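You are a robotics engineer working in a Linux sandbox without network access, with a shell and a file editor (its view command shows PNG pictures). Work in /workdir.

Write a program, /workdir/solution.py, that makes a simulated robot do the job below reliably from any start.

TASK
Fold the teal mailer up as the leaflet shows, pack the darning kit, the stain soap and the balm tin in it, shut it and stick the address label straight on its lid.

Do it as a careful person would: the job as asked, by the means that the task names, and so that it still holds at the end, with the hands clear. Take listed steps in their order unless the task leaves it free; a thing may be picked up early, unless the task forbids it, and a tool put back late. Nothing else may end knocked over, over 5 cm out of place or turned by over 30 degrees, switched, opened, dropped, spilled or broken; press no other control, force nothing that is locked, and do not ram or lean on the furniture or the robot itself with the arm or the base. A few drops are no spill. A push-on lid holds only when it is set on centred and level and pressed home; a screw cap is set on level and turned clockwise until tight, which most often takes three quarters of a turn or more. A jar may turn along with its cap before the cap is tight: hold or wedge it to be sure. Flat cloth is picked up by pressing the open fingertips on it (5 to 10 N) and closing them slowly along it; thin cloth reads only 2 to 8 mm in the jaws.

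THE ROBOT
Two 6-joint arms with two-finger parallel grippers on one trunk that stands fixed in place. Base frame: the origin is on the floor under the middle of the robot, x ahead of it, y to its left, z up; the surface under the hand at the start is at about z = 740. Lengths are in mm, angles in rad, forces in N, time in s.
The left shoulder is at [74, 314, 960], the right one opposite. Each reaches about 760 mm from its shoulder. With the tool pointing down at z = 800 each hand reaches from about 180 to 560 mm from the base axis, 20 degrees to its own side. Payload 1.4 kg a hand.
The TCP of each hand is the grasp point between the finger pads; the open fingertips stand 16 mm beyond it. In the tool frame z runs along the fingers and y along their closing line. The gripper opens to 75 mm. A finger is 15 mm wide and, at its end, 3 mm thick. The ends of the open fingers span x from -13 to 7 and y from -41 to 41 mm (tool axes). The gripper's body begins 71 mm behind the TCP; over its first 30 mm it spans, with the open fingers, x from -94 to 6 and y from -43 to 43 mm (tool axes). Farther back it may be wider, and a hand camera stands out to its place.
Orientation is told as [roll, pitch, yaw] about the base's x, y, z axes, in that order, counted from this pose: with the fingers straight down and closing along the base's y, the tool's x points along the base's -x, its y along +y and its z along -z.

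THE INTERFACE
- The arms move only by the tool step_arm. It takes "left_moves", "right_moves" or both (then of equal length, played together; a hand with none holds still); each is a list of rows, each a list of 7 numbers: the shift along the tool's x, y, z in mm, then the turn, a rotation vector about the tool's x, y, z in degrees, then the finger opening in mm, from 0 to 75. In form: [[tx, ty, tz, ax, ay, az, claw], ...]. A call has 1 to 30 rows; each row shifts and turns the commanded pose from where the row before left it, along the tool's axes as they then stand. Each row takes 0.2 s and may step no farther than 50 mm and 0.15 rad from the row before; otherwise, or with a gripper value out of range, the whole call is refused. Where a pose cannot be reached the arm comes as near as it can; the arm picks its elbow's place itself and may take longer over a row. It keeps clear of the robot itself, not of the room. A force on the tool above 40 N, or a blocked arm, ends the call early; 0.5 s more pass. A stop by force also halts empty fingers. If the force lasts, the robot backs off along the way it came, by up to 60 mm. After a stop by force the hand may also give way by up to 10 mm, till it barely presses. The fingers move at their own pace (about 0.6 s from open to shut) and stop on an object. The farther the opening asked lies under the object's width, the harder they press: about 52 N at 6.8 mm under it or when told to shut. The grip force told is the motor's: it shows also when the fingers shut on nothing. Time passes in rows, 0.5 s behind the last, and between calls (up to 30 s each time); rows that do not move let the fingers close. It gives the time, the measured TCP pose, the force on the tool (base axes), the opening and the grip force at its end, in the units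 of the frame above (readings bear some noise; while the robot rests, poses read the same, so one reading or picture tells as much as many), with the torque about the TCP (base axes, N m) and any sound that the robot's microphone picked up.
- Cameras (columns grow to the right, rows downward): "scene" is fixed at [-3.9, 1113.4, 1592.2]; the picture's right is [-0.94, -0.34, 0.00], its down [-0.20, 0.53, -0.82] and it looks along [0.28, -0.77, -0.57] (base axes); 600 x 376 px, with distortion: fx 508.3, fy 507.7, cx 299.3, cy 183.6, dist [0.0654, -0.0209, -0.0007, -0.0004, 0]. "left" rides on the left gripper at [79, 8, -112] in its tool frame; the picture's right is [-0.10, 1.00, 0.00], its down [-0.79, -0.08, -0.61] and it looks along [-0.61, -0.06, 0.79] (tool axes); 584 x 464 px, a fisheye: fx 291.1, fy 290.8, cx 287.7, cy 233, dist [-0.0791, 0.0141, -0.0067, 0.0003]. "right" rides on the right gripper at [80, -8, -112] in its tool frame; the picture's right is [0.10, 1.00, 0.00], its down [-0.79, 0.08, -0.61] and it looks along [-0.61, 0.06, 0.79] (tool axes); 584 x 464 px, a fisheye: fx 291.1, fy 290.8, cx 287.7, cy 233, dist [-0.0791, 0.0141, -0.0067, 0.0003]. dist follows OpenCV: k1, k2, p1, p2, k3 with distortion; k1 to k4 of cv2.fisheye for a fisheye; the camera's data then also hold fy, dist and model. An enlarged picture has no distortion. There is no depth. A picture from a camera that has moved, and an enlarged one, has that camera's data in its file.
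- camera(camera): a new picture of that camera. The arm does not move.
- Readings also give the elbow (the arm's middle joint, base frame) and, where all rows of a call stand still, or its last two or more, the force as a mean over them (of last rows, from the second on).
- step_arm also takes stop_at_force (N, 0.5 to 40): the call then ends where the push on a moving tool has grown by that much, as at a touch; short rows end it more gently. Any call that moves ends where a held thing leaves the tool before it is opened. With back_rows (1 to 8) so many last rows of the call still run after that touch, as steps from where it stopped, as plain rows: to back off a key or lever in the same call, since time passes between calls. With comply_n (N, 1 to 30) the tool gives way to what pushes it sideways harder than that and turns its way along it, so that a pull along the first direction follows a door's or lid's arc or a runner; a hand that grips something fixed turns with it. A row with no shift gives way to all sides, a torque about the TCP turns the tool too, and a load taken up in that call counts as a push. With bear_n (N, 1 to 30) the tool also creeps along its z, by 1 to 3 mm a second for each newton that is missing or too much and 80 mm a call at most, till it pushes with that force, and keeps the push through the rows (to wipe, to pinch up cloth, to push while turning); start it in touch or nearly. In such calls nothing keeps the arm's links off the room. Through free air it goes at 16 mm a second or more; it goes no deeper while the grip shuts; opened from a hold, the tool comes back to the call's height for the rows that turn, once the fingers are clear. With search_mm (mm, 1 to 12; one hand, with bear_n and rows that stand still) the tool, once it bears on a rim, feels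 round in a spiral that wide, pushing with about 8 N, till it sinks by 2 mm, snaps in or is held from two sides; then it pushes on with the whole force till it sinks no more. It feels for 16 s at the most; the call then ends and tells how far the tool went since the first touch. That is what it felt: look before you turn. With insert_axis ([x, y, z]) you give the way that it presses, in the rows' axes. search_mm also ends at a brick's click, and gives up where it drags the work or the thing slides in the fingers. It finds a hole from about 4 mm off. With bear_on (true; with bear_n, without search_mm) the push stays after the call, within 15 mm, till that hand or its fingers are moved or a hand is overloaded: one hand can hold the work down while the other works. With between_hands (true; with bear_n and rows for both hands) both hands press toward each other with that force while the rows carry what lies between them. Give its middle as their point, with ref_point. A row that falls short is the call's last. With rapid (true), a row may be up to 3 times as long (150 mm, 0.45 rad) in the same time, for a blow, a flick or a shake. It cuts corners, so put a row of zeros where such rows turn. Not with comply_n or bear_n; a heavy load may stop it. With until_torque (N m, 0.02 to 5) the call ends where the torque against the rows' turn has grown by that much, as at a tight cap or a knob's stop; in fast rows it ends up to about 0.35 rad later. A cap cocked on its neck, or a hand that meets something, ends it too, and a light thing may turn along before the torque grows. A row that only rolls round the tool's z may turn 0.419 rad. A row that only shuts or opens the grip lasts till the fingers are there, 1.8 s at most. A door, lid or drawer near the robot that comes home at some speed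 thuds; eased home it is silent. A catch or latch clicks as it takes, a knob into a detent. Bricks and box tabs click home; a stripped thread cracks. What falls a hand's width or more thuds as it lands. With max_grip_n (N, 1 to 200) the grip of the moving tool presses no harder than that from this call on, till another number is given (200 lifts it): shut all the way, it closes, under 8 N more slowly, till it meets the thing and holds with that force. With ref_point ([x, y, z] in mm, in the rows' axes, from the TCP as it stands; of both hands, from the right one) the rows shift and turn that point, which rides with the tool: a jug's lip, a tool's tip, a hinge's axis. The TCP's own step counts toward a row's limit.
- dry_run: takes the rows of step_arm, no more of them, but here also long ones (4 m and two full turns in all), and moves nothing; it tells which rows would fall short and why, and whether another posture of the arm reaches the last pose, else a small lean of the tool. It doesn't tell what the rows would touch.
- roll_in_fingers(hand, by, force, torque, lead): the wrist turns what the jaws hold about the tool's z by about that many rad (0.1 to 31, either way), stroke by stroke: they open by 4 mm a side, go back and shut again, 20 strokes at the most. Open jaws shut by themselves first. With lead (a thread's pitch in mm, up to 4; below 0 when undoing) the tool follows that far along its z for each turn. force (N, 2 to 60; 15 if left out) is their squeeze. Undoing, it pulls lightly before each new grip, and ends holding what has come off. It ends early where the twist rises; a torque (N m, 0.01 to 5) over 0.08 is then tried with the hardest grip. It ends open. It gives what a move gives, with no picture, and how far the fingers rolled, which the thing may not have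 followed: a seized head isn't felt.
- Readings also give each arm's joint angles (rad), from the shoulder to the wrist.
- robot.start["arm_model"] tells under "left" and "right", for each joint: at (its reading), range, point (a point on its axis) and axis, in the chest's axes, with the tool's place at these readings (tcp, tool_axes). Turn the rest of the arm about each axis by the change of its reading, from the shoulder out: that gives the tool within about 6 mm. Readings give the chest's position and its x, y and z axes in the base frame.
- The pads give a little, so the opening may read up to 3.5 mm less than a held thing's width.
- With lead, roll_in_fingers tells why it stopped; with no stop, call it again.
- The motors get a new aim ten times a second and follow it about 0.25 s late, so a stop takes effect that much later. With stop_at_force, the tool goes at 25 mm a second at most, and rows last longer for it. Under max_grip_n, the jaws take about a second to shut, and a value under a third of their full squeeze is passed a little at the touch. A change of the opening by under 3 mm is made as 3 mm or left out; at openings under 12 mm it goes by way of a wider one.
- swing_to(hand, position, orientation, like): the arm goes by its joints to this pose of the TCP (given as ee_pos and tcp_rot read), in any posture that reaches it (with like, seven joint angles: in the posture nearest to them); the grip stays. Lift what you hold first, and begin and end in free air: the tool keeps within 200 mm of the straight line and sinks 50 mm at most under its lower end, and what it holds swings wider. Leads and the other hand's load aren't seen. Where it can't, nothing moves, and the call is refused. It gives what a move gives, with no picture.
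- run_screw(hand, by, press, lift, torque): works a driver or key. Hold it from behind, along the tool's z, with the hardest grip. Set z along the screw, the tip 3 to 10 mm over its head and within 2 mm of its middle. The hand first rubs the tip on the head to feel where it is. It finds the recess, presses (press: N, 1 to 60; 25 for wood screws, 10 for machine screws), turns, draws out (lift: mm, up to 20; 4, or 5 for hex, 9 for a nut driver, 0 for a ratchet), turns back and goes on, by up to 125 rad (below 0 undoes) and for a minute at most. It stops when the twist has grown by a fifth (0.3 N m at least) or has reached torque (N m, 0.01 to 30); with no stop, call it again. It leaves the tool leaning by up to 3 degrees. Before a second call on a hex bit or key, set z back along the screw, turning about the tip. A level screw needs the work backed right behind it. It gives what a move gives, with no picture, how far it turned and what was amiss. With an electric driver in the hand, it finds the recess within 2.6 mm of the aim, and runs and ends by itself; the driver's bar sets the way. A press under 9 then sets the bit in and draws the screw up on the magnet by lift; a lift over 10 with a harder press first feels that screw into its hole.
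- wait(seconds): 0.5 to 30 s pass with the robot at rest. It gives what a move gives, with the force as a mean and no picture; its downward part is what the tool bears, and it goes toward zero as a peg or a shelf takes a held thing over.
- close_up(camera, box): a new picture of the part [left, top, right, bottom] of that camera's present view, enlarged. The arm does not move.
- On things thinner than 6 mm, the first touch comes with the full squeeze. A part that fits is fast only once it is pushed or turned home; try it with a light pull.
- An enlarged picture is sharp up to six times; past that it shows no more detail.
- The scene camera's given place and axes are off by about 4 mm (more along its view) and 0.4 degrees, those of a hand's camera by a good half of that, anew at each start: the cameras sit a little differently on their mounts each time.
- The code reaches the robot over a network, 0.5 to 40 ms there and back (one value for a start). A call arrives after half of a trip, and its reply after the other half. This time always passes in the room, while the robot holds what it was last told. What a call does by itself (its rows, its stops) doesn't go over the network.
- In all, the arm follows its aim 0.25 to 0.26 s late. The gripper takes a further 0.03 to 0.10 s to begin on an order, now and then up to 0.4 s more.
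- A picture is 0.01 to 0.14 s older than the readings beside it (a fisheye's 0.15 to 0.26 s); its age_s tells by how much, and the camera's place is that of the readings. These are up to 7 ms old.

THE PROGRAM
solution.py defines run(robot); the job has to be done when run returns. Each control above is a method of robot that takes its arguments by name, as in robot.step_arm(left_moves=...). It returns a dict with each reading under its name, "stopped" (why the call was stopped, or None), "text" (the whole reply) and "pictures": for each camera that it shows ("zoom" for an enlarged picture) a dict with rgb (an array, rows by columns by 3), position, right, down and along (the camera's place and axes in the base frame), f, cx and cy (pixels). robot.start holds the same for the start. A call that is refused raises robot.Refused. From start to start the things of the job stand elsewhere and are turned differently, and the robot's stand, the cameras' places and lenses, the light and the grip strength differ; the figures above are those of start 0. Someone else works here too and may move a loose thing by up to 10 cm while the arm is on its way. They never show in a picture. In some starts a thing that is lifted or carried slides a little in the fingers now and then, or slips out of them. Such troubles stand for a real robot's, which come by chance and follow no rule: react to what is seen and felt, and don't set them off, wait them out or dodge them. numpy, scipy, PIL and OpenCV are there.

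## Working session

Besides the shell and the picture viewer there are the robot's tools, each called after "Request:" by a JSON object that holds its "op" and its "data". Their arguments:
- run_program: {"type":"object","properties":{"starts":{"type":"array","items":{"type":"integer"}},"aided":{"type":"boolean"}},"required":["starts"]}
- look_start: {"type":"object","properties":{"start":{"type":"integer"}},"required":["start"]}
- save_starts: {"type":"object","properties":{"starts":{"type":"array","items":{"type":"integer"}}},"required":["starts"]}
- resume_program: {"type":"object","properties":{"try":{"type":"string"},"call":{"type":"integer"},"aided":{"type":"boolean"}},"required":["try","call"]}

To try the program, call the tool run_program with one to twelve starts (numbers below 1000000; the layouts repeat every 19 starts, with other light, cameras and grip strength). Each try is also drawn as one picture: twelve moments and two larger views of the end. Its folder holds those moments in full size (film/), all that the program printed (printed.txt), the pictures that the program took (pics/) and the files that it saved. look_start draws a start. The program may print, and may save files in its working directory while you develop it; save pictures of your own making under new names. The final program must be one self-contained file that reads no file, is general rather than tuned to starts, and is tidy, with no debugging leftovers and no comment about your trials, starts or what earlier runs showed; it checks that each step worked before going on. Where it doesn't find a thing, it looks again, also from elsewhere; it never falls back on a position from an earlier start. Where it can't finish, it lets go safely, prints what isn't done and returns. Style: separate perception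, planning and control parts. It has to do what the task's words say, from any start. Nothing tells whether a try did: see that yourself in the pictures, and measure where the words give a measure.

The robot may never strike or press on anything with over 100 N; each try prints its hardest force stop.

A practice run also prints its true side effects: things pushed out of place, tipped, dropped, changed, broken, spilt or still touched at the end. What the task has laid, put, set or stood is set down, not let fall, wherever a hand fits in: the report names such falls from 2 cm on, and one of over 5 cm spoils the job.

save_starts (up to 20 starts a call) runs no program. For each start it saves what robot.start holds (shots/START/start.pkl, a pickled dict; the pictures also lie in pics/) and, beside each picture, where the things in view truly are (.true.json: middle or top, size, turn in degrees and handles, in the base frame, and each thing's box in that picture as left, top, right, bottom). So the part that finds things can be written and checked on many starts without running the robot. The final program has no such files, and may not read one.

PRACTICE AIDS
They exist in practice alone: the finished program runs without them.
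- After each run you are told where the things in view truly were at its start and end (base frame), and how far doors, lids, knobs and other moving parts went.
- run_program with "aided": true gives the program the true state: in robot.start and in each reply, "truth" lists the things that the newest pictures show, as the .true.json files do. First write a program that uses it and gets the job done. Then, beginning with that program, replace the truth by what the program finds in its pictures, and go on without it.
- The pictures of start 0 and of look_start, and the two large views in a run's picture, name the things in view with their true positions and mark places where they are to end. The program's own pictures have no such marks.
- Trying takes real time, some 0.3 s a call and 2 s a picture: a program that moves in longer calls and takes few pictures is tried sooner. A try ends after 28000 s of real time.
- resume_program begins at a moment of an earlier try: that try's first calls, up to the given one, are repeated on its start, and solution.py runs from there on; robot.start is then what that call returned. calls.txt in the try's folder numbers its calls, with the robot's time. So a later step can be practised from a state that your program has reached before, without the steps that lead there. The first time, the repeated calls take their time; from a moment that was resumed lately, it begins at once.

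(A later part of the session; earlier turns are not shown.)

```bash
cd /workdir && cat src/worker.py && cat src/arms.py
```

```text
import numpy as np
from geom import *
from mailer import *
from arms import *
from body import *
from outline import *
from things import *
from eyes import *
from room import *
from plans import *
from stages import *

LYING = (8, 8, 1, 0.2, 0.2, 4)
SHOVED = (50, 50, 1, 0.2, 0.2, 15)
TIPPED = (10, 10, 6, 3, 6, 4)


class Worker:
    """Gets about and looks round."""

    def __init__(self, robot):
        self.mover = Mover(robot)
        self.eyes = Eyes(robot, self.mover)
        self.room = Room()
        self.places = {}

    def router(self, hand, opening=None, margin=0.0):
        other = self.mover[OTHER[hand]]
        opening = self.mover[hand].opening if opening is None else opening
        return Router(self.mover[hand], opening, arm_balls(other, other.q, other.width),
                      [(T, half + margin) for T, half in self.room.blocks()])

    def travel(self, hand, goal, opening=None, rest=0, margin=0.0):
        """Takes the hand through free air to a pose or a posture; margin makes room for what it holds."""
        arm = self.mover[hand]
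        if goal.shape == (4, 4):
            seed = arm.posture(goal)
            if seed is None or arm.chain.margin(seed) < 0:
                raise Trouble(f'the {hand} hand cannot reach {np.round(goal[:3, 3])}')
            goal = arm.joints_for(goal, seed)[0]
        widest = max(arm.opening, opening or 0)
        self.mover.swing(hand, self.router(hand, widest, margin).route(arm.command_q, goal), opening, rest)

    def rest(self, hand):
        """Takes the hand up and out of the way."""
        self.travel(hand, pose((270, SIDE[hand] * 400, TABLE + 230), DOWN))

    def at(self, hand, ways):
        return placed(self.room.mailer.T, hand, ways)

    def follow(self, hand, ways, **options):
        """Straight through ways that are given in the mailer's frame."""
        self.mover.go(hand, self.at(hand, ways), **options)

    def reach(self, hand, ways, **options):
        """Through free air to the first of the ways in the mailer's frame, then straight through the others."""
        self.travel(hand, self.at(hand, ways[0]).T, ways[0].opening)
        self.follow(hand, ways[1:] or ways, **options)

    def back_off(self, hand, opening, distance):
        """Stops pushing, opens the jaws and draws the hand back along its fingers."""
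        self.mover.go(hand, [Way(push=NO_PUSH), Way(opening=opening), self.mover[hand].aim @ pose((0, 0, -distance))])

    def pinch(self, hand, least, most):
        """Shuts the jaws; tells whether they hold something of the expected thickness."""
        self.mover.go(hand, Way(opening=0), rest=3)
        return least < self.mover[hand].width < most

    def expect(self, folds=None, T=None):
        self.room.mailer = self.room.mailer.changed(T, folds)

    def fold(self, name):
        return self.room.mailer.folds[name]

    def view_from(self, hand, target, distances, slopes, near=None, shun=()):
        """A picture of the target from a free posture, near the given one and away from the shunned eyes."""
        router = self.router(hand)
        near = self.mover[hand].q if near is None else near
        points = vantage_points(router, target, distances, slopes) or vantage_points(router, target, (200, 480), (25, 90), 900)
        points.sort(key=lambda p: router.distance(p[0], near) + sum(3 * max(0, 160 - np.linalg.norm(p[1] - e)) for e in shun))
        for q, _ in points[:3]:
            try:
                self.travel(hand, q, rest=2)
                return self.eyes.take(hand)
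            except Trouble:
                continue
        raise Trouble(f'the {hand} hand finds no place to look from')

    def accept(self, fit, spread):
        T = fit.mailer.T
        self.room.mailer = fit.mailer if spread is TIPPED else fit.mailer.changed(pose(T[:3, 3], rot(EZ, heading(T))))
        return fit

    def inspect(self, hand, loose=None, near=None, spread=LYING, target=(0, 0, 50)):
        """Finds the mailer anew, with the loose folds, from near a way that the hand is about to take."""
        guess, views, loose = self.room.mailer, [], loose or {}
        if spread is not TIPPED:
            guess = guess.changed(levelled(guess.T))
        near = None if near is None else self.mover[hand].posture(self.at(hand, near).T)
        for attempt in range(4):
            far = 70 * (attempt > 1)
            views.append(self.view_from(hand, apply(guess.T, target), (260 + far, 340 + far), (35, 80), near,
                                        [view.pose[:3, 3] for view in views]))
            fit = fit_mailer(views, guess, spread, loose)
            if fit.support < 0.7 and spread is not TIPPED:
                fit = max(fit, fit_mailer(views, guess, SHOVED, loose), key=lambda f: f.support)
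            if fit.support > 0.8 - 0.06 * attempt and fit.doubt[[0, 1, 5]].max() < 1 + 0.2 * attempt:
                return self.accept(fit, spread)
        raise Trouble('the mailer does not look as it should')

    def approach(self, starts, loose=None):
        """Takes the hands to where their ways start, and makes sure from there that the free mailer has not moved."""
        first = next(iter(starts))
        for attempt in range(4):
            for hand in reversed(starts):
                self.travel(hand, self.at(hand, starts[hand]).T, starts[hand].opening, rest=2 * (hand == first))
            fit = Fit([self.eyes.take(first)], self.room.mailer, (3, 3, 1, 0.2, 0.2, 1.5), loose or {}, reach=12.0)
            if fit.support > 0.6 - 0.1 * attempt:
                return self.accept(fit, LYING)
            self.inspect(first, loose, starts[first])
        raise Trouble('the mailer does not stay where it is')
import re
import numpy as np
from geom import *
from plans import *


class Arm:
    """One arm: its readings, its commanded pose, and the calibration between read and true poses.

    The calibration holds six joint offsets (degrees), the shift and turn of the arm's foot and
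    the shift and turn of the camera on its mount (mm, degrees).
    """
    SAG = np.radians([0, 0.08, 0.12, 0.3, 0, 0])
    STIFFNESS = vec(80, 80, 80, 10, 10, 10)

    def __init__(self, name, start):
        self.name = name
        self.chain = Chain(start['arm_model'][name], np.array(start['chest position']))
        self.calibration = np.zeros(18)
        self.update(start)
        self.set_command(self.read)
        self.opening = self.width

    def update(self, reply):
        n = self.name
        self.read = pose(reply[n + '_ee_pos'], from_rpy(reply[n + '_tcp_rot']))
        self.q = self.chain.ik(self.read, np.array(reply[n + '_joint angles'])[Chain.USED], 4)[0]
        self.width = reply[n + '_gripper_width']
        self.grip = reply[n + '_grasp_force']

    def sag(self, q):
        """How far the joints give beyond their readings under the arm's own weight."""
        T, P, A = self.chain.frames(q)
        weights = [(12, (P[1] + P[2]) / 2), (10, (P[2] + P[3]) / 2), (4.5, (P[3] + P[4]) / 2),
                   (4, P[5]), (7, apply(T, (-40, 0, -100)))]
        torque = np.zeros(6)
        for j in (1, 2, 3):
            for w, c in weights[j - 1:]:
                torque[j] += w * (A[j][1] * (c - P[j])[0] - A[j][0] * (c - P[j])[1]) / 1000
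        return self.SAG * torque

    def foot(self, c):
        p = self.chain.point[0]
        R = exp_rot(np.radians(c[9:12]))
        return pose(p - R @ p + c[6:9], R)

    def true_at(self, q, calibration=None, sag=None):
        c = self.calibration if calibration is None else calibration
        return self.foot(c) @ self.chain.fk(q + np.radians(c[:6]) + (self.sag(q) if sag is None else sag))

    def joints_for(self, T, seed):
        """Motor angles near the seed that put the tool truly at T, and what is left of the error."""
        c = self.calibration
        offset = np.radians(c[:6])
        q, error = self.chain.ik(inv(self.foot(c)) @ T, seed + offset)
        return q - offset - self.sag(q), error

    def posture(self, T):
        """Motor angles for T, without the sag or the limits; None where it is too far."""
        q = self.chain.solve(inv(self.foot(self.calibration)) @ T)
        return None if q is None else q - np.radians(self.calibration[:6])

    @property
    def pose(self):
        return self.true_at(self.q)

    def lead(self, q, push):
        """How far the motors' aim has to lead for the fingertips to exert a force."""
        T, J = self.chain.jacobian(q)
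        return J.T @ np.r_[push, np.cross(TIP * T[:3, 2], push)] / 1000 / self.STIFFNESS

    def set_command(self, T):
        self.command, self.command_q = T, self.chain.ik(T, self.q)[0]
        self.push, self.aim = np.zeros(3), self.true_at(self.command_q)

    def calibrate(self, calibration):
        self.calibration = calibration
        self.set_command(self.command)


def nearest_on_path(poses, T):
    between = [blend(A, B, s) for A, B in zip(poses, poses[1:]) for s in np.linspace(0, 1, 9)]
    return min(between, key=lambda P: np.hypot(*gap(P, T)))


class Mover:
    """Moves the hands along true poses in the base frame."""

    def __init__(self, robot):
        self.robot = robot
        self.arms = {h: Arm(h, robot.start) for h in SIDE}
        self.time = robot.start['time_s']
        self.clicks = 0

    def __getitem__(self, hand):
        return self.arms[hand]

    def take(self, reply):
        self.time = reply['time_s']
        self.clicks += sum(line.count('click') for line in reply['text'].split('\n') if line.startswith('heard'))
        for arm in self.arms.values():
            arm.update(reply)
        return reply

    def wait(self, seconds):
        self.take(self.robot.wait(seconds=float(np.clip(seconds, 0.5, 30))))

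    def state(self, hand):
        arm = self[hand]
        return Way(arm.aim, arm.opening, arm.push)

    def rows_through(self, paths, speed, turn):
        """Rows of (motor angles, waypoint) through the waypoints, of which each hand has equally many."""
        rows = {h: [] for h in paths}
        at = {h: self.state(h) for h in paths}
        q = {h: self[h].command_q for h in paths}
        for ways in zip(*paths.values()):
            to = {h: (way if isinstance(way, Way) else Way(way)).after(at[h]) for h, way in zip(paths, ways)}
            seconds = max(max(*(gap(at[h].T, to[h].T) / vec(speed, turn)), abs(to[h].opening - at[h].opening) / 70,
                              np.linalg.norm(to[h].push - at[h].push) / 20) for h in paths)
            n = max(1, int(np.ceil(seconds * 5 - 0.01)))
            for h in paths:
                a, b, arm = at[h], to[h], self[h]
                for s in np.arange(1, n + 1) / n:
                    way = Way(blend(a.T, b.T, s), a.opening + s * (b.opening - a.opening), a.push + s * (b.push - a.push))
                    q[h], error = arm.joints_for(way.T, q[h])
                    if error > 1 or arm.chain.margin(q[h]) < -0.03:
                        raise Trouble(f'the {h} hand cannot reach {np.round(way.T[:3, 3])}')
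                    led = q[h] + arm.lead(q[h], way.push)
                    rows[h].append((np.clip(led, *(arm.chain.range + (0.03, -0.03)).T), way))
            at = to
        return rows

    def refined(self, rows):
        """The rows, with those split that step farther than the robot allows."""
        out = {h: [] for h in rows}
        last = {h: self[h].command_q for h in rows}
        for row in zip(*rows.values()):
            row = dict(zip(rows, row))
            n = 1 + int(max(max(gap(self[h].chain.fk(last[h]), self[h].chain.fk(q)) / vec(46, 8.2))
                            for h, (q, _) in row.items()))
            for h, (q, way) in row.items():
                out[h] += [(last[h] + (q - last[h]) * (i + 1) / n, way) for i in range(n)]
                last[h] = q
        return out

    def send(self, rows, options):
        """One call of up to 30 rows; gives the reply and the poses that were asked for."""
        poses = {h: [self[h].command] + [self[h].chain.fk(q) for q, _ in r] for h, r in rows.items()}
        moves = {}
        for h, P in poses.items():
            steps = [inv(A) @ B for A, B in zip(P, P[1:])]
            moves[h + '_moves'] = [[*np.round(D[:3, 3], 4).tolist(), *np.round(np.degrees(rotvec(D[:3, :3])), 4).tolist(),
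                                    round(float(way.opening), 1)] for D, (_, way) in zip(steps, rows[h])]
        return self.take(self.robot.step_arm(**moves, **options)), poses

    def play(self, rows, rest=0, **options):
        """Sends the rows; tells whether all of them ran."""
        rows = {h: r + r[-1:] * rest for h, r in rows.items()}
        resumed = 0
        while len(next(iter(rows.values()))):
            rows = self.refined(rows)
            reply, poses = self.send({h: r[:30] for h, r in rows.items()}, options)
            stopped = reply['stopped'] or ''
            idle = {h: (self[h].command_q, self.state(h)) for h in SIDE if h not in rows}
            if 'now the measured' in stopped:
                for arm in self.arms.values():
                    arm.set_command(arm.read)
                if 'left the tool' in stopped and resumed < 4:
                    resumed += 1
                    done = int(re.search(r'row (\d+)', stopped).group(1))
                    rows = {h: r[min(done, len(r) - 1):] for h, r in rows.items()}
                    rows.update({h: [row] * len(next(iter(rows.values()))) for h, row in idle.items()})
                    continue
                if idle:
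                    self.play({h: [row] for h, row in idle.items()})
                return False
            if stopped or 'out of reach' in reply['text']:
                for h, P in poses.items():
                    self[h].set_command(nearest_on_path(P, self[h].read))
                return False
            for h, r in rows.items():
                arm, (q, way) = self[h], r[:30][-1]
                arm.command, arm.command_q = poses[h][-1], q
                arm.aim, arm.opening, arm.push = way.T, way.opening, way.push
            rows = {h: r[30:] for h, r in rows.items()}
        return True

    def move(self, paths, speed=150, turn=36, rest=0, **options):
        """Straight lines through each hand's waypoints, at speed (mm/s) and turn (degrees/s) at the most."""
        paths = {h: p if isinstance(p, list) else [p] for h, p in paths.items()}
        if not self.play(self.rows_through(paths, speed, turn), rest, **options):
            raise Trouble(f'the {" and ".join(paths)} hand was stopped on its way')

    def go(self, hand, path, **options):
        self.move({hand: path}, **options)

    def swing(self, hand, postures, opening=None, rest=0):
        """Goes by the joints through the postures."""
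        arm, rows = self[hand], []
        opening = arm.opening if opening is None else opening
        for a, b in zip([arm.command_q] + postures, postures):
            P = arm.chain.fk(np.linspace(a, b, 11))
            n = 1 + int((np.array([gap(A, B) for A, B in zip(P, P[1:])]) * 10 / (40, 7.8)).max())
            rows += [(q, Way(arm.true_at(q), opening, np.zeros(3))) for q in np.linspace(a, b, n + 1)[1:]]
        if not self.play({hand: rows}, rest):
            raise Trouble(f'the {hand} arm was stopped on its way')
```

```bash
cd /workdir && cat src/plans.py && cat src/stages.py
```

```text
import numpy as np
from geom import *
from mailer import *
from things import *


class Way:
    """A waypoint: the tool's true pose, its opening and the force it exerts; what is left out stays as it was."""

    def __init__(self, T=None, opening=None, push=None):
        self.T, self.opening, self.push = T, opening, None if push is None else np.array(push, float)

    def after(self, last):
        return Way(last.T if self.T is None else self.T, last.opening if self.opening is None else self.opening,
                   last.push if self.push is None else self.push)


# Ways are laid out in the mailer's frame for a hand that works on its left side; placed() mirrors them for the right.
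UPRIGHT = tool_axes(-EZ, -EX)
NO_PUSH = (0, 0, 0)


def placed(T, hand, ways):
    """Ways in the base frame, from ways in the frame T."""
    if isinstance(ways, Way):
        return placed(T, hand, [ways])[0]
    S = np.diag([1.0, SIDE[hand], 1, 1])
    return [Way(None if w.T is None else T @ S @ w.T @ S, w.opening,
                None if w.push is None else T[:3, :3] @ S[:3, :3] @ w.push) for w in ways]


def tip_at(point, R, x=0.0, y=0.0, back=0.0):
    """The tool's pose that puts the point (x, y) of its fingertips' plane at a place, or so far back from it."""
    return pose(point, R) @ pose((-x, -y, -TIP - back))


def slanted(forward=0.0, inward=0.0, yaw=0.0):
    """The upright tool, turned by yaw and then with its fingers pointing forward and toward the mailer's middle."""
    return rot(EX, -inward) @ rot(EY, -forward) @ rot(EZ, -yaw) @ UPRIGHT


def on_panel(name, folds, x, y, under=0.0):
    """A point of the flat blank after folding; under is its distance from the card's middle on the outer side."""
    return apply(panel_pose(name, folds), (x, y, CARD / 2 - under))


def drag_ways():
    """A fingertip goes down into the corner between the side flap and the back ear, pulls there, and leaves."""
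    R = tool_axes((0.3, -0.05, -1), (-0.87, 0.5, 0))
    points = (84, 172, 60), (84, 172, 15), (84, 172, -6), (70, 163, -6), (62, 162, -6), (80, 170, 0), (90, 172, 50)
    return [Way(tip_at(p, R), 0) for p in points]


def scoop_ways():
    """The outer finger pushes the wing's edge up by friction, turns its flat side under it and slides in."""
    def way(y, z, tilt, twist=0, yaw=10):
        R = rot(EZ, -yaw) @ rot(EX, -tilt) @ rot(EY, -twist) @ UPRIGHT
        return Way(tip_at((203, 150 + y, z), R, -6, 37.5), 75)
    return [way(18, 45, 12), way(13, 8, 12), way(13, -12, 12), way(-16, -10, 12),
            way(-16, 19, 12), way(-16, 19, 12, 32), way(-16, 19, 56, 32), way(-32, 12, 58, 10, -12)]


def backstop_ways():
    """A fingertip at the other wing's edge, which keeps the blank from sliding while it is scooped."""
    return [Way(tip_at((203, 150 + y, z), slanted(22, 5), 7, -3), 0)
            for y, z in ((18, 45), (13, 8), (13, -8), (-14, -6), (13, 5), (13, 45))]


def pin_base_ways():
    R = tool_axes((0.12, -0.05, -1), (0.24, 0.97, 0))
    return [Way(tip_at((0, 58, z), R), 0, NO_PUSH) for z in (45, 12, 2)] + [Way(push=(0, 0, -18))]


def raise_lid_way(angle, back=0.0):
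    """The outer finger under the lid, with lid and back wall at an angle."""
    turn, slope = np.interp(angle, (30, 90), (-12, 28)), np.interp(angle, (0, 70, 100), (32, 10, 0))
    y, depth = (np.interp(angle, (10, 20), pair) for pair in ((115, 76), (32, 14)))
    R = rot(EZ, -turn) @ rot(EX, slope - 90) @ UPRIGHT
    point = (np.interp(angle, (10, 60), (197, 194)), y, -1.5 - depth * np.tan(np.radians(slope)))
    return Way(panel_pose('back', {'back': angle}) @ tip_at(point, R, 0, 17.5, back), 35)


LID_GRIP = tip_at((194, 76, 0), rot(EZ, -33) @ rot(EX, -90) @ UPRIGHT)


def lid_way(back, lid=0.0, grip=LID_GRIP, tilt=0.0, opening=0.0, push=NO_PUSH):
    """The lid pinched from the side; tilt rocks the mailer backward, so that its front comes off the table."""
    return Way(rocked(tilt) @ panel_pose('lid', {'back': back, 'lid': lid}) @ grip, opening, push)


def rocked(tilt):
    return hinge((112, 0, 0), EY, tilt)


def press_back_way(angle, under=0.0, force=0.0):
    """A fingertip on the outside of the back wall, which leans in over the base."""
    R = tool_axes((0.05, -0.21, -1), (-0.82, 0.57, 0))
    return Way(tip_at(on_panel('back', {'back': angle}, 120, 40, under + 1.5), R), 0, (-0.25 * force, 0, -force))


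def front_way(angle, slope=0.0, opening=0.0, back=0.0, push=NO_PUSH):
    """The front wall pinched near one end."""
    R = rot(EY, slope) @ tool_axes((cosd(30), -sind(30), 0), EY)
    return Way(panel_pose('front', {'front': angle}) @ tip_at((-94, 66, CARD / 2), R, back=back), opening, push)


def ear_way(wall, angle, reach=42.0, z=14.0, off=7.0):
    """A fingertip on the outside of an ear of the upright front or back wall."""
    if wall == 'front':
        s, R = -1, tool_axes((0.176, -0.839, -1), (-0.94, 0.342, 0))
    else:
        yaw, forward, inward = (np.interp(angle, (35, 90, 110, 130, 150, 165), values) for values in (
            (0, 42, 52, 54, 60, 72), (15, 21, 24, 38, 48, 48), (52, 46, 48, 52, 50, 43)))
        s, R = 1, rot(EY, -forward) @ slanted(0, inward, -yaw)
    point = (s * (64 - reach * sind(angle) + off * cosd(angle)), 100 + reach * cosd(angle) + off * sind(angle), z)
    return Way(tip_at(point, R), 0)


def ear_ways(wall):
    """The ways to an ear, through its fold (far beyond square, since it springs back) and away again."""
    if wall == 'front':
        approach = [ear_way(wall, -45, 90, 90), ear_way(wall, -45, 75, 30), ear_way(wall, -45, 54)]
        fold = [ear_way(wall, a) for a in (-10, 20, 50, 75, 100, 125, 145, 165)]
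    else:
        round_it = [Way(tip_at(p, slanted(15, 52)), 0)
                    for p in ((60, 230, 60), (138, 190, 25), (135, 135, 12), (100, 138, 12), (72, 143, 12))]
        approach = round_it[:3]
        fold = round_it[3:] + [ear_way(wall, a, z=12 if a < 40 else 14) for a in (15, 35, 50, 75, 100, 125, 145, 162)]
    away = [ear_way(wall, a) for a in (135, 110, 85)] + [ear_way(wall, 70, off=15), ear_way(wall, 70, 60, 70, 70)]
    return approach, fold, away


def flap_point(outer, inner, reach, under):
    """A point on the outside of the inner wall; inner is the sum of the two creases on the wall's top."""
    folds = {'left outer': outer, 'left top': inner / 2, 'left inner': inner / 2}
    return on_panel('left inner', folds, 0, 178 + reach, under + 1.5)


def flap_push(angle, force):
    return 0, -force * sind(angle), force * cosd(angle)


def under_flap_ways(hand):
    """The outer finger goes under the side flap, while the other hand tips the mailer."""
    R, (x, low) = rot(EZ, 15) @ slanted(10, 52), ((-28, 12) if hand == 'left' else (-10, 33))
    return [Way(tip_at(p, R, 0, 37.5), 75) for p in ((x, 270, 100), (x, 262, low), (x, 225, low), (-14, 198, 33))]


def raise_flap_ways():
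    """The ways that break the outer wall's crease, and those that lead away."""
    def way(outer, tilt, x, reach, forward, force):
        R = rot(EY, -forward) @ slanted(0, tilt)
        return Way(tip_at(flap_point(outer, 0, reach, 2) + (x, 0, 0), R, 0, 37.5), 75, flap_push(outer, force))
    return ([way(22, 55, -12, 27, 10, 2), way(36, 55, -14, 25, 12, 3), way(55, 44, -22, 30, 24, 2),
             way(72, 32, -25, 35, 24, 2), way(92, 24, -25, 35, 24, 2)],
            [way(70, 35, -25, 40, 24, 0), way(45, 48, -25, 45, 24, 0), way(36, 50, -25, 110, 10, 0)])


def roll_ways(outer=34.0):
    """The inner finger rolls the flap over the ears, till the jaws straddle the double wall."""
    def way(outer, inner, tilt, opening, force, reach, under=3, forward=22):
        point = flap_point(outer, inner, reach, under) + (-20, 0, 0)
        return Way(tip_at(point, slanted(forward, tilt), 0, -opening / 2), opening, flap_push(outer + inner, force))
    return [way(outer, 0, 42, 0, 0, 95, forward=15), way(outer + 2, 0, 42, 0, 0, 42, forward=15),
            way(55, 0, 36, 20, 2, 42, forward=20), way(75, 0, 25, 50, 2, 44), way(92, 0, 15, 75, 2, 45),
            way(92, 30, 8, 75, 4, 45), way(92, 65, 0, 75, 4, 45), way(92, 100, -7, 75, 4, 45, 1),
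            way(91, 130, -7, 66, 3, 48, 0), way(90, 156, -3, 36, 2, 48, 0)]


def wall_way(z, opening=None, push=NO_PUSH, x=-20.0, y=99.5, forward=22.0):
    """The jaws over the double side wall."""
    return Way(tip_at((x, y, z), slanted(forward)), opening, push)


def wall_top_way(z, force=0.0, y=96.5):
    """A fingertip across the top of the double wall."""
    return Way(tip_at((-5, y, z), slanted(15, 0, -90)), 0, (0, 0, -force))


def wall_hold_way(z=35.0, opening=None):
    return wall_way(z, opening, x=-22, forward=33)


def tuck_twist_way(lid, tuck, lean, opening=10.0, back=0.0):
    """The tuck flap between the fingers, whose tips lie at its crease."""
    point = on_panel('tuck', {'back': 90, 'lid': lid, 'tuck': tuck}, 257, 30)
    return Way(tip_at(point, rot(EY, -lean) @ rot(EX, -30) @ tool_axes(-EZ, EY), back=back), opening)


def tuck_twist_ways():
    way = tuck_twist_way
    return ([way(0, 0, 10, 40, 70), way(0, 0, 10, 40), way(0, 0, 8, 14)],
            [way(-3, 20, 28), way(-6, 50, 54), way(-10, 75, 75), way(-12, 95, 93)],
            [way(-5, 70, 68), way(0, 50, 52, 30), way(0, 50, 52, 30, 85)])


def wing_twist_ways():
    """The wing between the fingers, whose tips lie at its crease: the ways in, through the twist and out."""
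    def way(angle, lead=0, opening=10, back=0):
        T, pitch = panel_pose('left wing', {'back': 90, 'left wing': angle}), np.interp(angle, (0, 70), (30, 17))
        R = T[:3, :3] @ rot(EX, lead) @ tool_axes((-sind(pitch), -cosd(pitch), 0), -EX)
        return Way(tip_at(apply(T, (198.5, 102, CARD / 2)), R, back=back), opening)
    return ([way(0, 0, 45, 80), way(0, 0, 45)], [way(0), way(20, 6), way(55, 6), way(90, 7)],
            [way(50), way(48, 0, 30), way(48, 0, 30, 80)])


def wing_way(lid, wing, opening, force=0.0, down=0.0, under=3.0, back=0.0):
    """One finger on the outside of the wing and the other behind the lid; shut, they lay the wing on the lid."""
    folds = {'back': 90, 'lid': lid, 'left wing': wing}
    L, low = panel_pose('lid', folds)[:3, :3], np.clip(lid / 55, 0, 1)
    pitch = 24 + 21 * low
    R = rot(EY, 3) @ L @ rot(EX, -10 * low) @ tool_axes((-sind(pitch), -cosd(pitch), 0), EX)
    point = on_panel('left wing', folds, 216.5, 92 + np.interp(wing, (130, 178), (40, 34)), under)
    push = (0, panel_pose('left wing', folds)[1, 2] * force, -down)
    return Way(tip_at(point, R, 0, np.sign(R[:, 1] @ L[:, 2]) * opening / 2, back), opening, push)


def wing_fold_ways(wing=48.0):
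    return ([wing_way(3, wing - 3, 50, under=15, back=45), wing_way(3, wing - 3, 50, under=15), wing_way(3, wing, 50, under=10)],
            [wing_way(3, *w) for w in ((65, 58, 1.5), (90, 60, 3), (110, 56, 4), (130, 42, 4), (155, 22, 2), (178, 0, 0))])


def wing_release_ways(lid):
    return [wing_way(lid, *w) for w in ((155, 24), (130, 46), (100, 62), (80, 62))] + [wing_way(lid, 80, 62, back=60)]


def lower_lid_way(lid, inward, down):
    way = wing_way(lid, 178, 0, down=down)
    return Way(way.T, 0, way.push - inward * vec(cosd(lid), 0, sind(lid)))


def across_lid(lean):
    return rot(EY, -lean) @ rot(EX, -22) @ tool_axes(-EZ, EY)


def knee_way(lid, tuck, opening, lean, force=0.0, down=0.0, up=0.0):
    """One finger on the outside of the tuck flap and the other behind the lid."""
    folds, R = {'back': 90, 'lid': lid, 'tuck': tuck}, across_lid(lean)
    push = panel_pose('tuck', folds)[:3, 2] * force - down * EZ
    return Way(tip_at(on_panel('tuck', folds, 295, 25, 3) + up * EZ, R, 0, -np.sign(R[0, 1]) * opening / 2), opening, push)


def knee_ways(lid, tuck):
    """The ways to the tuck flap of the half lowered lid, those that fold it, and those that lead it into the box."""
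    return ([knee_way(lid, tuck, 70, 0, up=up) for up in (50, 8)],
            [knee_way(lid, *w) for w in ((55, 70, 0, 2), (75, 72, 3, 3.5), (95, 66, 6, 5), (110, 58, 10, 5.5))],
            [knee_way(lid, 114, 38, 12, down=6)] + [knee_way(a, 114, 38, a - 33, down=8) for a in (56, 63, 70)])


def press_lid_way(lid, opening=0.0, force=0.0, under=3.0, lean=10.0):
    R = across_lid(lean)
    point = on_panel('lid', {'back': 90, 'lid': lid}, 217.5, 25, under)
    return Way(tip_at(point, R, 0, np.sign(R[0, 1]) * opening / 2), opening, (0, 0, -force))


LID_TOP = 70.0
# In the order of packing: where the item is set down, where it is slid to, and the hand's leans that fit in the box.
PACKING = {'balm tin': ((24, -38), (28, -57), (38, 34)),
           'darning kit': ((4, 39), (4, 47), (30, 24, 36)),
           'stain soap': ((-8, -6), (-8, -6), (28, 22, 33))}


def item_way(lean, z, opening=None, yaw=0.0, inward=0.0):
    """The jaws across an item, in the item's frame, with the item z above its place."""
    return Way(tip_at((0, 0, z + 3 + 7 * abs(sind(lean))), rot(EZ, yaw) @ slanted(lean, inward)), opening)


def rake_ways(size, lean):
    """The parted fingertips go down behind an item and draw it nearer; x runs away from the arm."""
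    points = (size + 22, 60), (size + 22, 6), (size - 95, 6), (size - 75, 50)
    return [Way(tip_at((x, 0, z), slanted(lean)), 26) for x, z in points]


def label_way(grip, inside, z, opening=None):
    """The jaws on the label's near end, in the frame of that end; grip is (pitch, heading, side of the camera)."""
    pitch, turn, side = grip
    return Way(tip_at((inside, 0, z), rot(EY, pitch) @ rot(EZ, turn) @ tool_axes(EX, side * EY)), opening)


def pick_label_ways(grip):
    return ([label_way(grip, -30, 45, 24), label_way(grip, -15, 0, 24), label_way(grip, 12, 0, 24)],
            [label_way(grip, inside, z) for inside, z in ((14, 15), (20, 40), (10, 90))])


def lay_label_ways(grip):
    """The label's far end meets the lid first; the held end then comes down in an arc about it."""
    arc = [label_way(grip, 90 - np.sqrt(78 ** 2 - min(z, 45) ** 2), z) for z in (90, 50, 40, 25, 12, 5)]
    return arc, [label_way(grip, 12, 7, 10), label_way(grip, -25, 7), label_way(grip, -25, 40)]


def smooth_label_way(x, y, z, force=0.0):
    return Way(tip_at((x, y, z), rot(EX, -25) @ slanted(15)), 0, (0, 0, -force))
import numpy as np
from geom import *
from mailer import *
from body import *
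from plans import *
from room import *

WALLS_UP = {'front': 88, 'back': 88, 'left back ear': -35, 'right back ear': -35}


def side_done(hand):
    return {f'{hand} {part}': 90 for part in ('front ear', 'back ear', 'outer', 'top', 'inner')}


BOX_UP = WALLS_UP | side_done('left') | side_done('right')


def postures_for(arm, ways):
    """Postures and balls along ways, or None where one of them is too far."""
    q = [arm.posture(w.T) for w in ways if w.T is not None]
    if any(p is None for p in q):
        return None, None
    return np.array(q), arm_balls(arm, np.array(q), max(w.opening or 0 for w in ways))


def outline_balls(mailer):
    points = [apply(T, np.linspace(outline, np.roll(outline, -1, 0), 4)[:-1].reshape(-1, 3))
              for T, (_, _, _, outline) in zip(mailer.poses(), PANELS.values())]
    points = np.vstack(points)
    return np.c_[points, np.full(len(points), 4.0)][None]


class Stage:
    """A part of the job, as far as it matters for where the mailer has to lie.

    Each scene names the folds and the ways of one hand or both; two hands have equally many ways, or one has only one.
    """

    def __init__(self, nominal, *scenes):
        self.nominal = vec(*nominal)
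        self.scenes = [(Mailer(np.eye(4), folds), ways) for folds, ways in scenes]
        self.shapes = [(outline_balls(mailer), mailer.blocks()[2:5]) for mailer, _ in self.scenes]

    def outline(self, T, index=0):
        balls = self.shapes[index][0]
        return np.concatenate([apply(T, balls[..., :3]), balls[..., 3:]], -1)

    def balls(self, arms, T):
        """All that the arms and the mailer take up."""
        found = [postures_for(arms[h], placed(T, h, w))[1] for _, ways in self.scenes for h, w in ways.items()]
        found += [self.outline(T, i) for i in range(len(self.scenes))]
        return np.vstack([b.reshape(-1, 4) for b in found if b is not None])

    def room(self, arms, T, blocks, floor=-np.inf):
        """The least room (mm) that is left anywhere with the mailer at T; gives up early under floor."""
        least = np.inf
        for index, (_, ways) in enumerate(self.scenes):
            least = min(least, clear_of_blocks(self.outline(T, index), blocks)[0] - 6)
            lid, others = [(T @ B, half) for B, half in self.shapes[index][1]], None
            for hand, local in ways.items():
                q, balls = postures_for(arms[hand], placed(T, hand, local))
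                if q is None:
                    return -300.0
                least = min(least, clear_of_robot(arms[hand], q, balls, others).min(), clear_of_blocks(balls, blocks).min() - 4,
                            clear_of_blocks(balls[:, HAND_BALLS:], lid).min() + 4)
                others = balls
            if least < floor:
                break
        return least

    def place(self, arms, blocks, start, allowed=None):
        """The pose near the nominal one that leaves enough room, also on the way there from start."""
        here = vec(*start[:2, 3], heading(start))
        room_here = clear_of_blocks(self.outline(start), blocks)[0]

        def merit(p, best=-np.inf):
            T = lying(*p)
            cost = 0.04 * np.linalg.norm((p - self.nominal) * (1, 1, 3))
            if allowed is not None and not allowed(T):
                return -np.inf
            swept = np.concatenate([self.outline(lying(*(here + s * (p - here)))) for s in (0.2, 0.4, 0.6, 0.8)])
            on_the_way = clear_of_blocks(swept, blocks).min() + max(0, 14 - room_here)
            return min(self.room(arms, T, blocks, best + cost), on_the_way, 14) - cost

        random = np.random.default_rng(0)
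        best = max((merit(p), i, p) for i, p in enumerate((self.nominal, here)))
        for k in range(0 if best[0] > 13 else 260):
            centre, width = (self.nominal, 1.0) if k < 90 else (best[2], 0.5 - 0.0017 * k)
            p = centre + random.normal(size=3) * (50, 60, 16) * width
            best = max(best, (merit(p, best[0]), k + 2, p))
        return lying(*best[2])


def flat(*groups):
    return [way for group in groups for way in group]


def side_scenes(hand, hold, folds):
    """The scenes in which a hand folds the ears and rolls the wall on its side, while the other one holds."""
    other = OTHER[hand]
    ears = flat(*ear_ways('front')[:2], *ear_ways('back')[:2])[::2]
    wall = flat(under_flap_ways(hand), *raise_flap_ways(), roll_ways()[::2], [wall_way(15, 20), wall_top_way(70)])
    return [(folds, {other: [hold], hand: ears}), (folds, {other: [hold], hand: wall}),
            (folds, {other: [Way(tipped_for(hand) @ hold.T)]})]


def tipped_for(hand):
    """How the holding hand tips the mailer to lift this hand's flap, in the holding hand's mirrored frame."""
    return pose((8, 0, 46)) if hand == 'left' else hinge((0, 104.5, 0), EX, -12)


def make_stages():
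    wing_in, wing_twist, wing_out = wing_twist_ways()
    wing = flat(wing_in, wing_twist[1::2], wing_out[-1:], wing_fold_ways()[0][:1], wing_fold_ways()[1][1::2])
    knee = knee_ways(44, 42)
    packing = [Way(pose((*spot, CARD)) @ item_way(leans[0], z).T, 56) for spot, _, leans in PACKING.values() for z in (0, 80)]
    return {
        'drag': Stage((0, 0, 0), ({}, {hand: drag_ways()[::2] for hand in SIDE})),
        'scoop': Stage((332, 10, 13),
                       ({}, {'right': backstop_ways()[3:4], 'left': scoop_ways()}),
                       ({}, {'right': pin_base_ways()[2:3],
                             'left': [raise_lid_way(a) for a in (10, 35, 65, 80)] + [lid_way(82, 8)]})),
        'upright': Stage((415, 5, 14),
                         ({'back': 62}, {'left': [Way(pose((8, 0, 0)) @ lid_way(62, 4).T), lid_way(106, 8)]})),
        'back': Stage((425, 5, -20),
                      ({'back': 141, 'lid': 7}, {'left': [lid_way(141, 7), lid_way(154, 1)],
                                                 'right': [press_back_way(138, 50), press_back_way(154)]})),
        'front': Stage((400, 10, 33),
                       ({'back': 88}, {'left': [lid_way(74, tilt=26)] * 2 + [lid_way(84, tilt=7), lid_way(88)],
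                                       'right': [Way(rocked(26) @ front_way(0, 24, back=back).T, 75) for back in (70, 0)]
                                       + [Way(rocked(7) @ front_way(65).T), front_way(88)]})),
        'left': Stage((400, 10, -6), *side_scenes('left', front_way(90), WALLS_UP)),
        'right': Stage((400, 62, 8), *side_scenes('right', wall_hold_way(), WALLS_UP | side_done('left'))),
        'pack': Stage((400, 100, -10), (BOX_UP, {'left': packing + [wall_hold_way(), wall_hold_way(100)]})),
        'tuck': Stage((428, 88, -10), (BOX_UP, {'left': [wall_hold_way()], 'right': flat(*tuck_twist_ways())})),
        'shut': Stage((402, 0, 0),
                      (BOX_UP | {'tuck': 45}, {'left': [wall_hold_way()], 'right': wing}),
                      (BOX_UP | {'tuck': 45}, {'right': [wing_way(3, 178, 0)], 'left': wing}),
                      (BOX_UP | {'tuck': 45, 'lid': 44}, {'right': [wing_way(44, 178, 0)], 'left': flat(*knee[:2])}),
                      (BOX_UP | {'tuck': 114, 'lid': 44}, {'left': knee[2][:1], 'right': wing_release_ways(44)[2:]}),
                      (BOX_UP | {'tuck': 100, 'lid': 70}, {'left': knee[2][1:] + [press_lid_way(90)]})),
    }


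STAGES = make_stages()


def can_drag(start, goal):
    """The fingertips in the back corners can only pull the blank toward its front."""
    corners = [(64, 160, 0), (64, -160, 0)]
    pull = (apply(start, corners) - apply(goal, corners)) @ unit(start[:3, 0] + goal[:3, 0])
    return np.allclose(start, goal, atol=0.01) or pull.min() > -3 and pull.max() > 5


def room_for(arms, hand, ways, blocks):
    """The least room (mm) that one hand has along ways, with the other one far off."""
    q, balls = postures_for(arms[hand], ways)
    return -300.0 if q is None else min(clear_of_robot(arms[hand], q, balls).min(), clear_of_blocks(balls, blocks).min() + 2)


def best_grip(arms, name, T, leans, blocks):
    """The lean and yaw of the left hand that suit an item at T best, or None."""
    turns = range(0, 360, 15) if name == 'balm tin' else (0, 180, 14, -14, 166, 194)
    best = 0, None
    for rank, lean in enumerate(leans):
        for yaw in turns:
            ways = placed(T, 'left', [item_way(lean, z, ITEMS[name][1] + 22, yaw) for z in (0, 65)])
            room = room_for(arms, 'left', ways, blocks)
            merit = min(room, 20) + 20 - 2 * rank - (0 if name == 'balm tin' else abs(wrap(yaw, 180)) / 2)
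            if room > 0 and merit > best[0]:
                best = merit, (lean, yaw)
    return best[1]


def place_for_scoop(arms, blocks, start):
    def allowed(goal):
        return np.allclose(start, goal, atol=0.01) or can_drag(start, goal) and STAGES['drag'].room(arms, goal, blocks) > 0
    return STAGES['scoop'].place(arms, blocks, start, allowed)


def plan_places(arms, room):
    """The mailer's pose for each stage, and balls round all that the work takes up."""
    T, places = room.mailer.T, {}
    busy = [STAGES['drag'].balls(arms, T)]
    for name, stage in STAGES.items():
        if name != 'drag':
            goal = place_for_scoop(arms, room.fixed(), T) if name == 'scoop' else stage.place(arms, room.fixed(), T)
            busy += [stage.balls(arms, goal)] + [stage.outline(blend(T, goal, s))[0] for s in (0, 0.25, 0.5, 0.75)]
            places[name] = T = goal
    return places, np.vstack(busy)


def parking_spot(arms, room, name, lean, busy):
    """A spot on the bare table for an item that is held with this lean."""
    foot, best = arms['left'].chain.point[0], (-np.inf, None)
    busy, blocks = busy[busy[:, 2] - busy[:, 3] < TABLE + 60][None], room.fixed() + room.loose(name)
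    for distance in range(280, 560, 30):
        for yaw in range(-12, 60, 5):
            T = lying(*(foot + distance * vec(cosd(yaw), sind(yaw), 0))[:2], yaw)
            footprint = apply(T, np.vstack([rectangle((size, size)) for size in (40, 100)]))
            if footprint[:, 0].min() < room.near or not is_bare(room.table, footprint):
                continue
            ways = placed(T, 'left', [item_way(a, 0, 75) for a in (lean, PACKING[name][2][0])])
            merit = min(clear_of_blocks(busy, [item_block(name, T)])[0] - 10, room_for(arms, 'left', ways, blocks),
                        clear_of_blocks(np.r_[T[:3, 3], 45][None, None], blocks)[0], 25)
            best = max(best, (merit - abs(distance - 420) / 40, T), key=lambda option: option[0])
    if best[1] is None:
        raise Trouble(f'there is no free spot for the {name}')
    return best[1]
```

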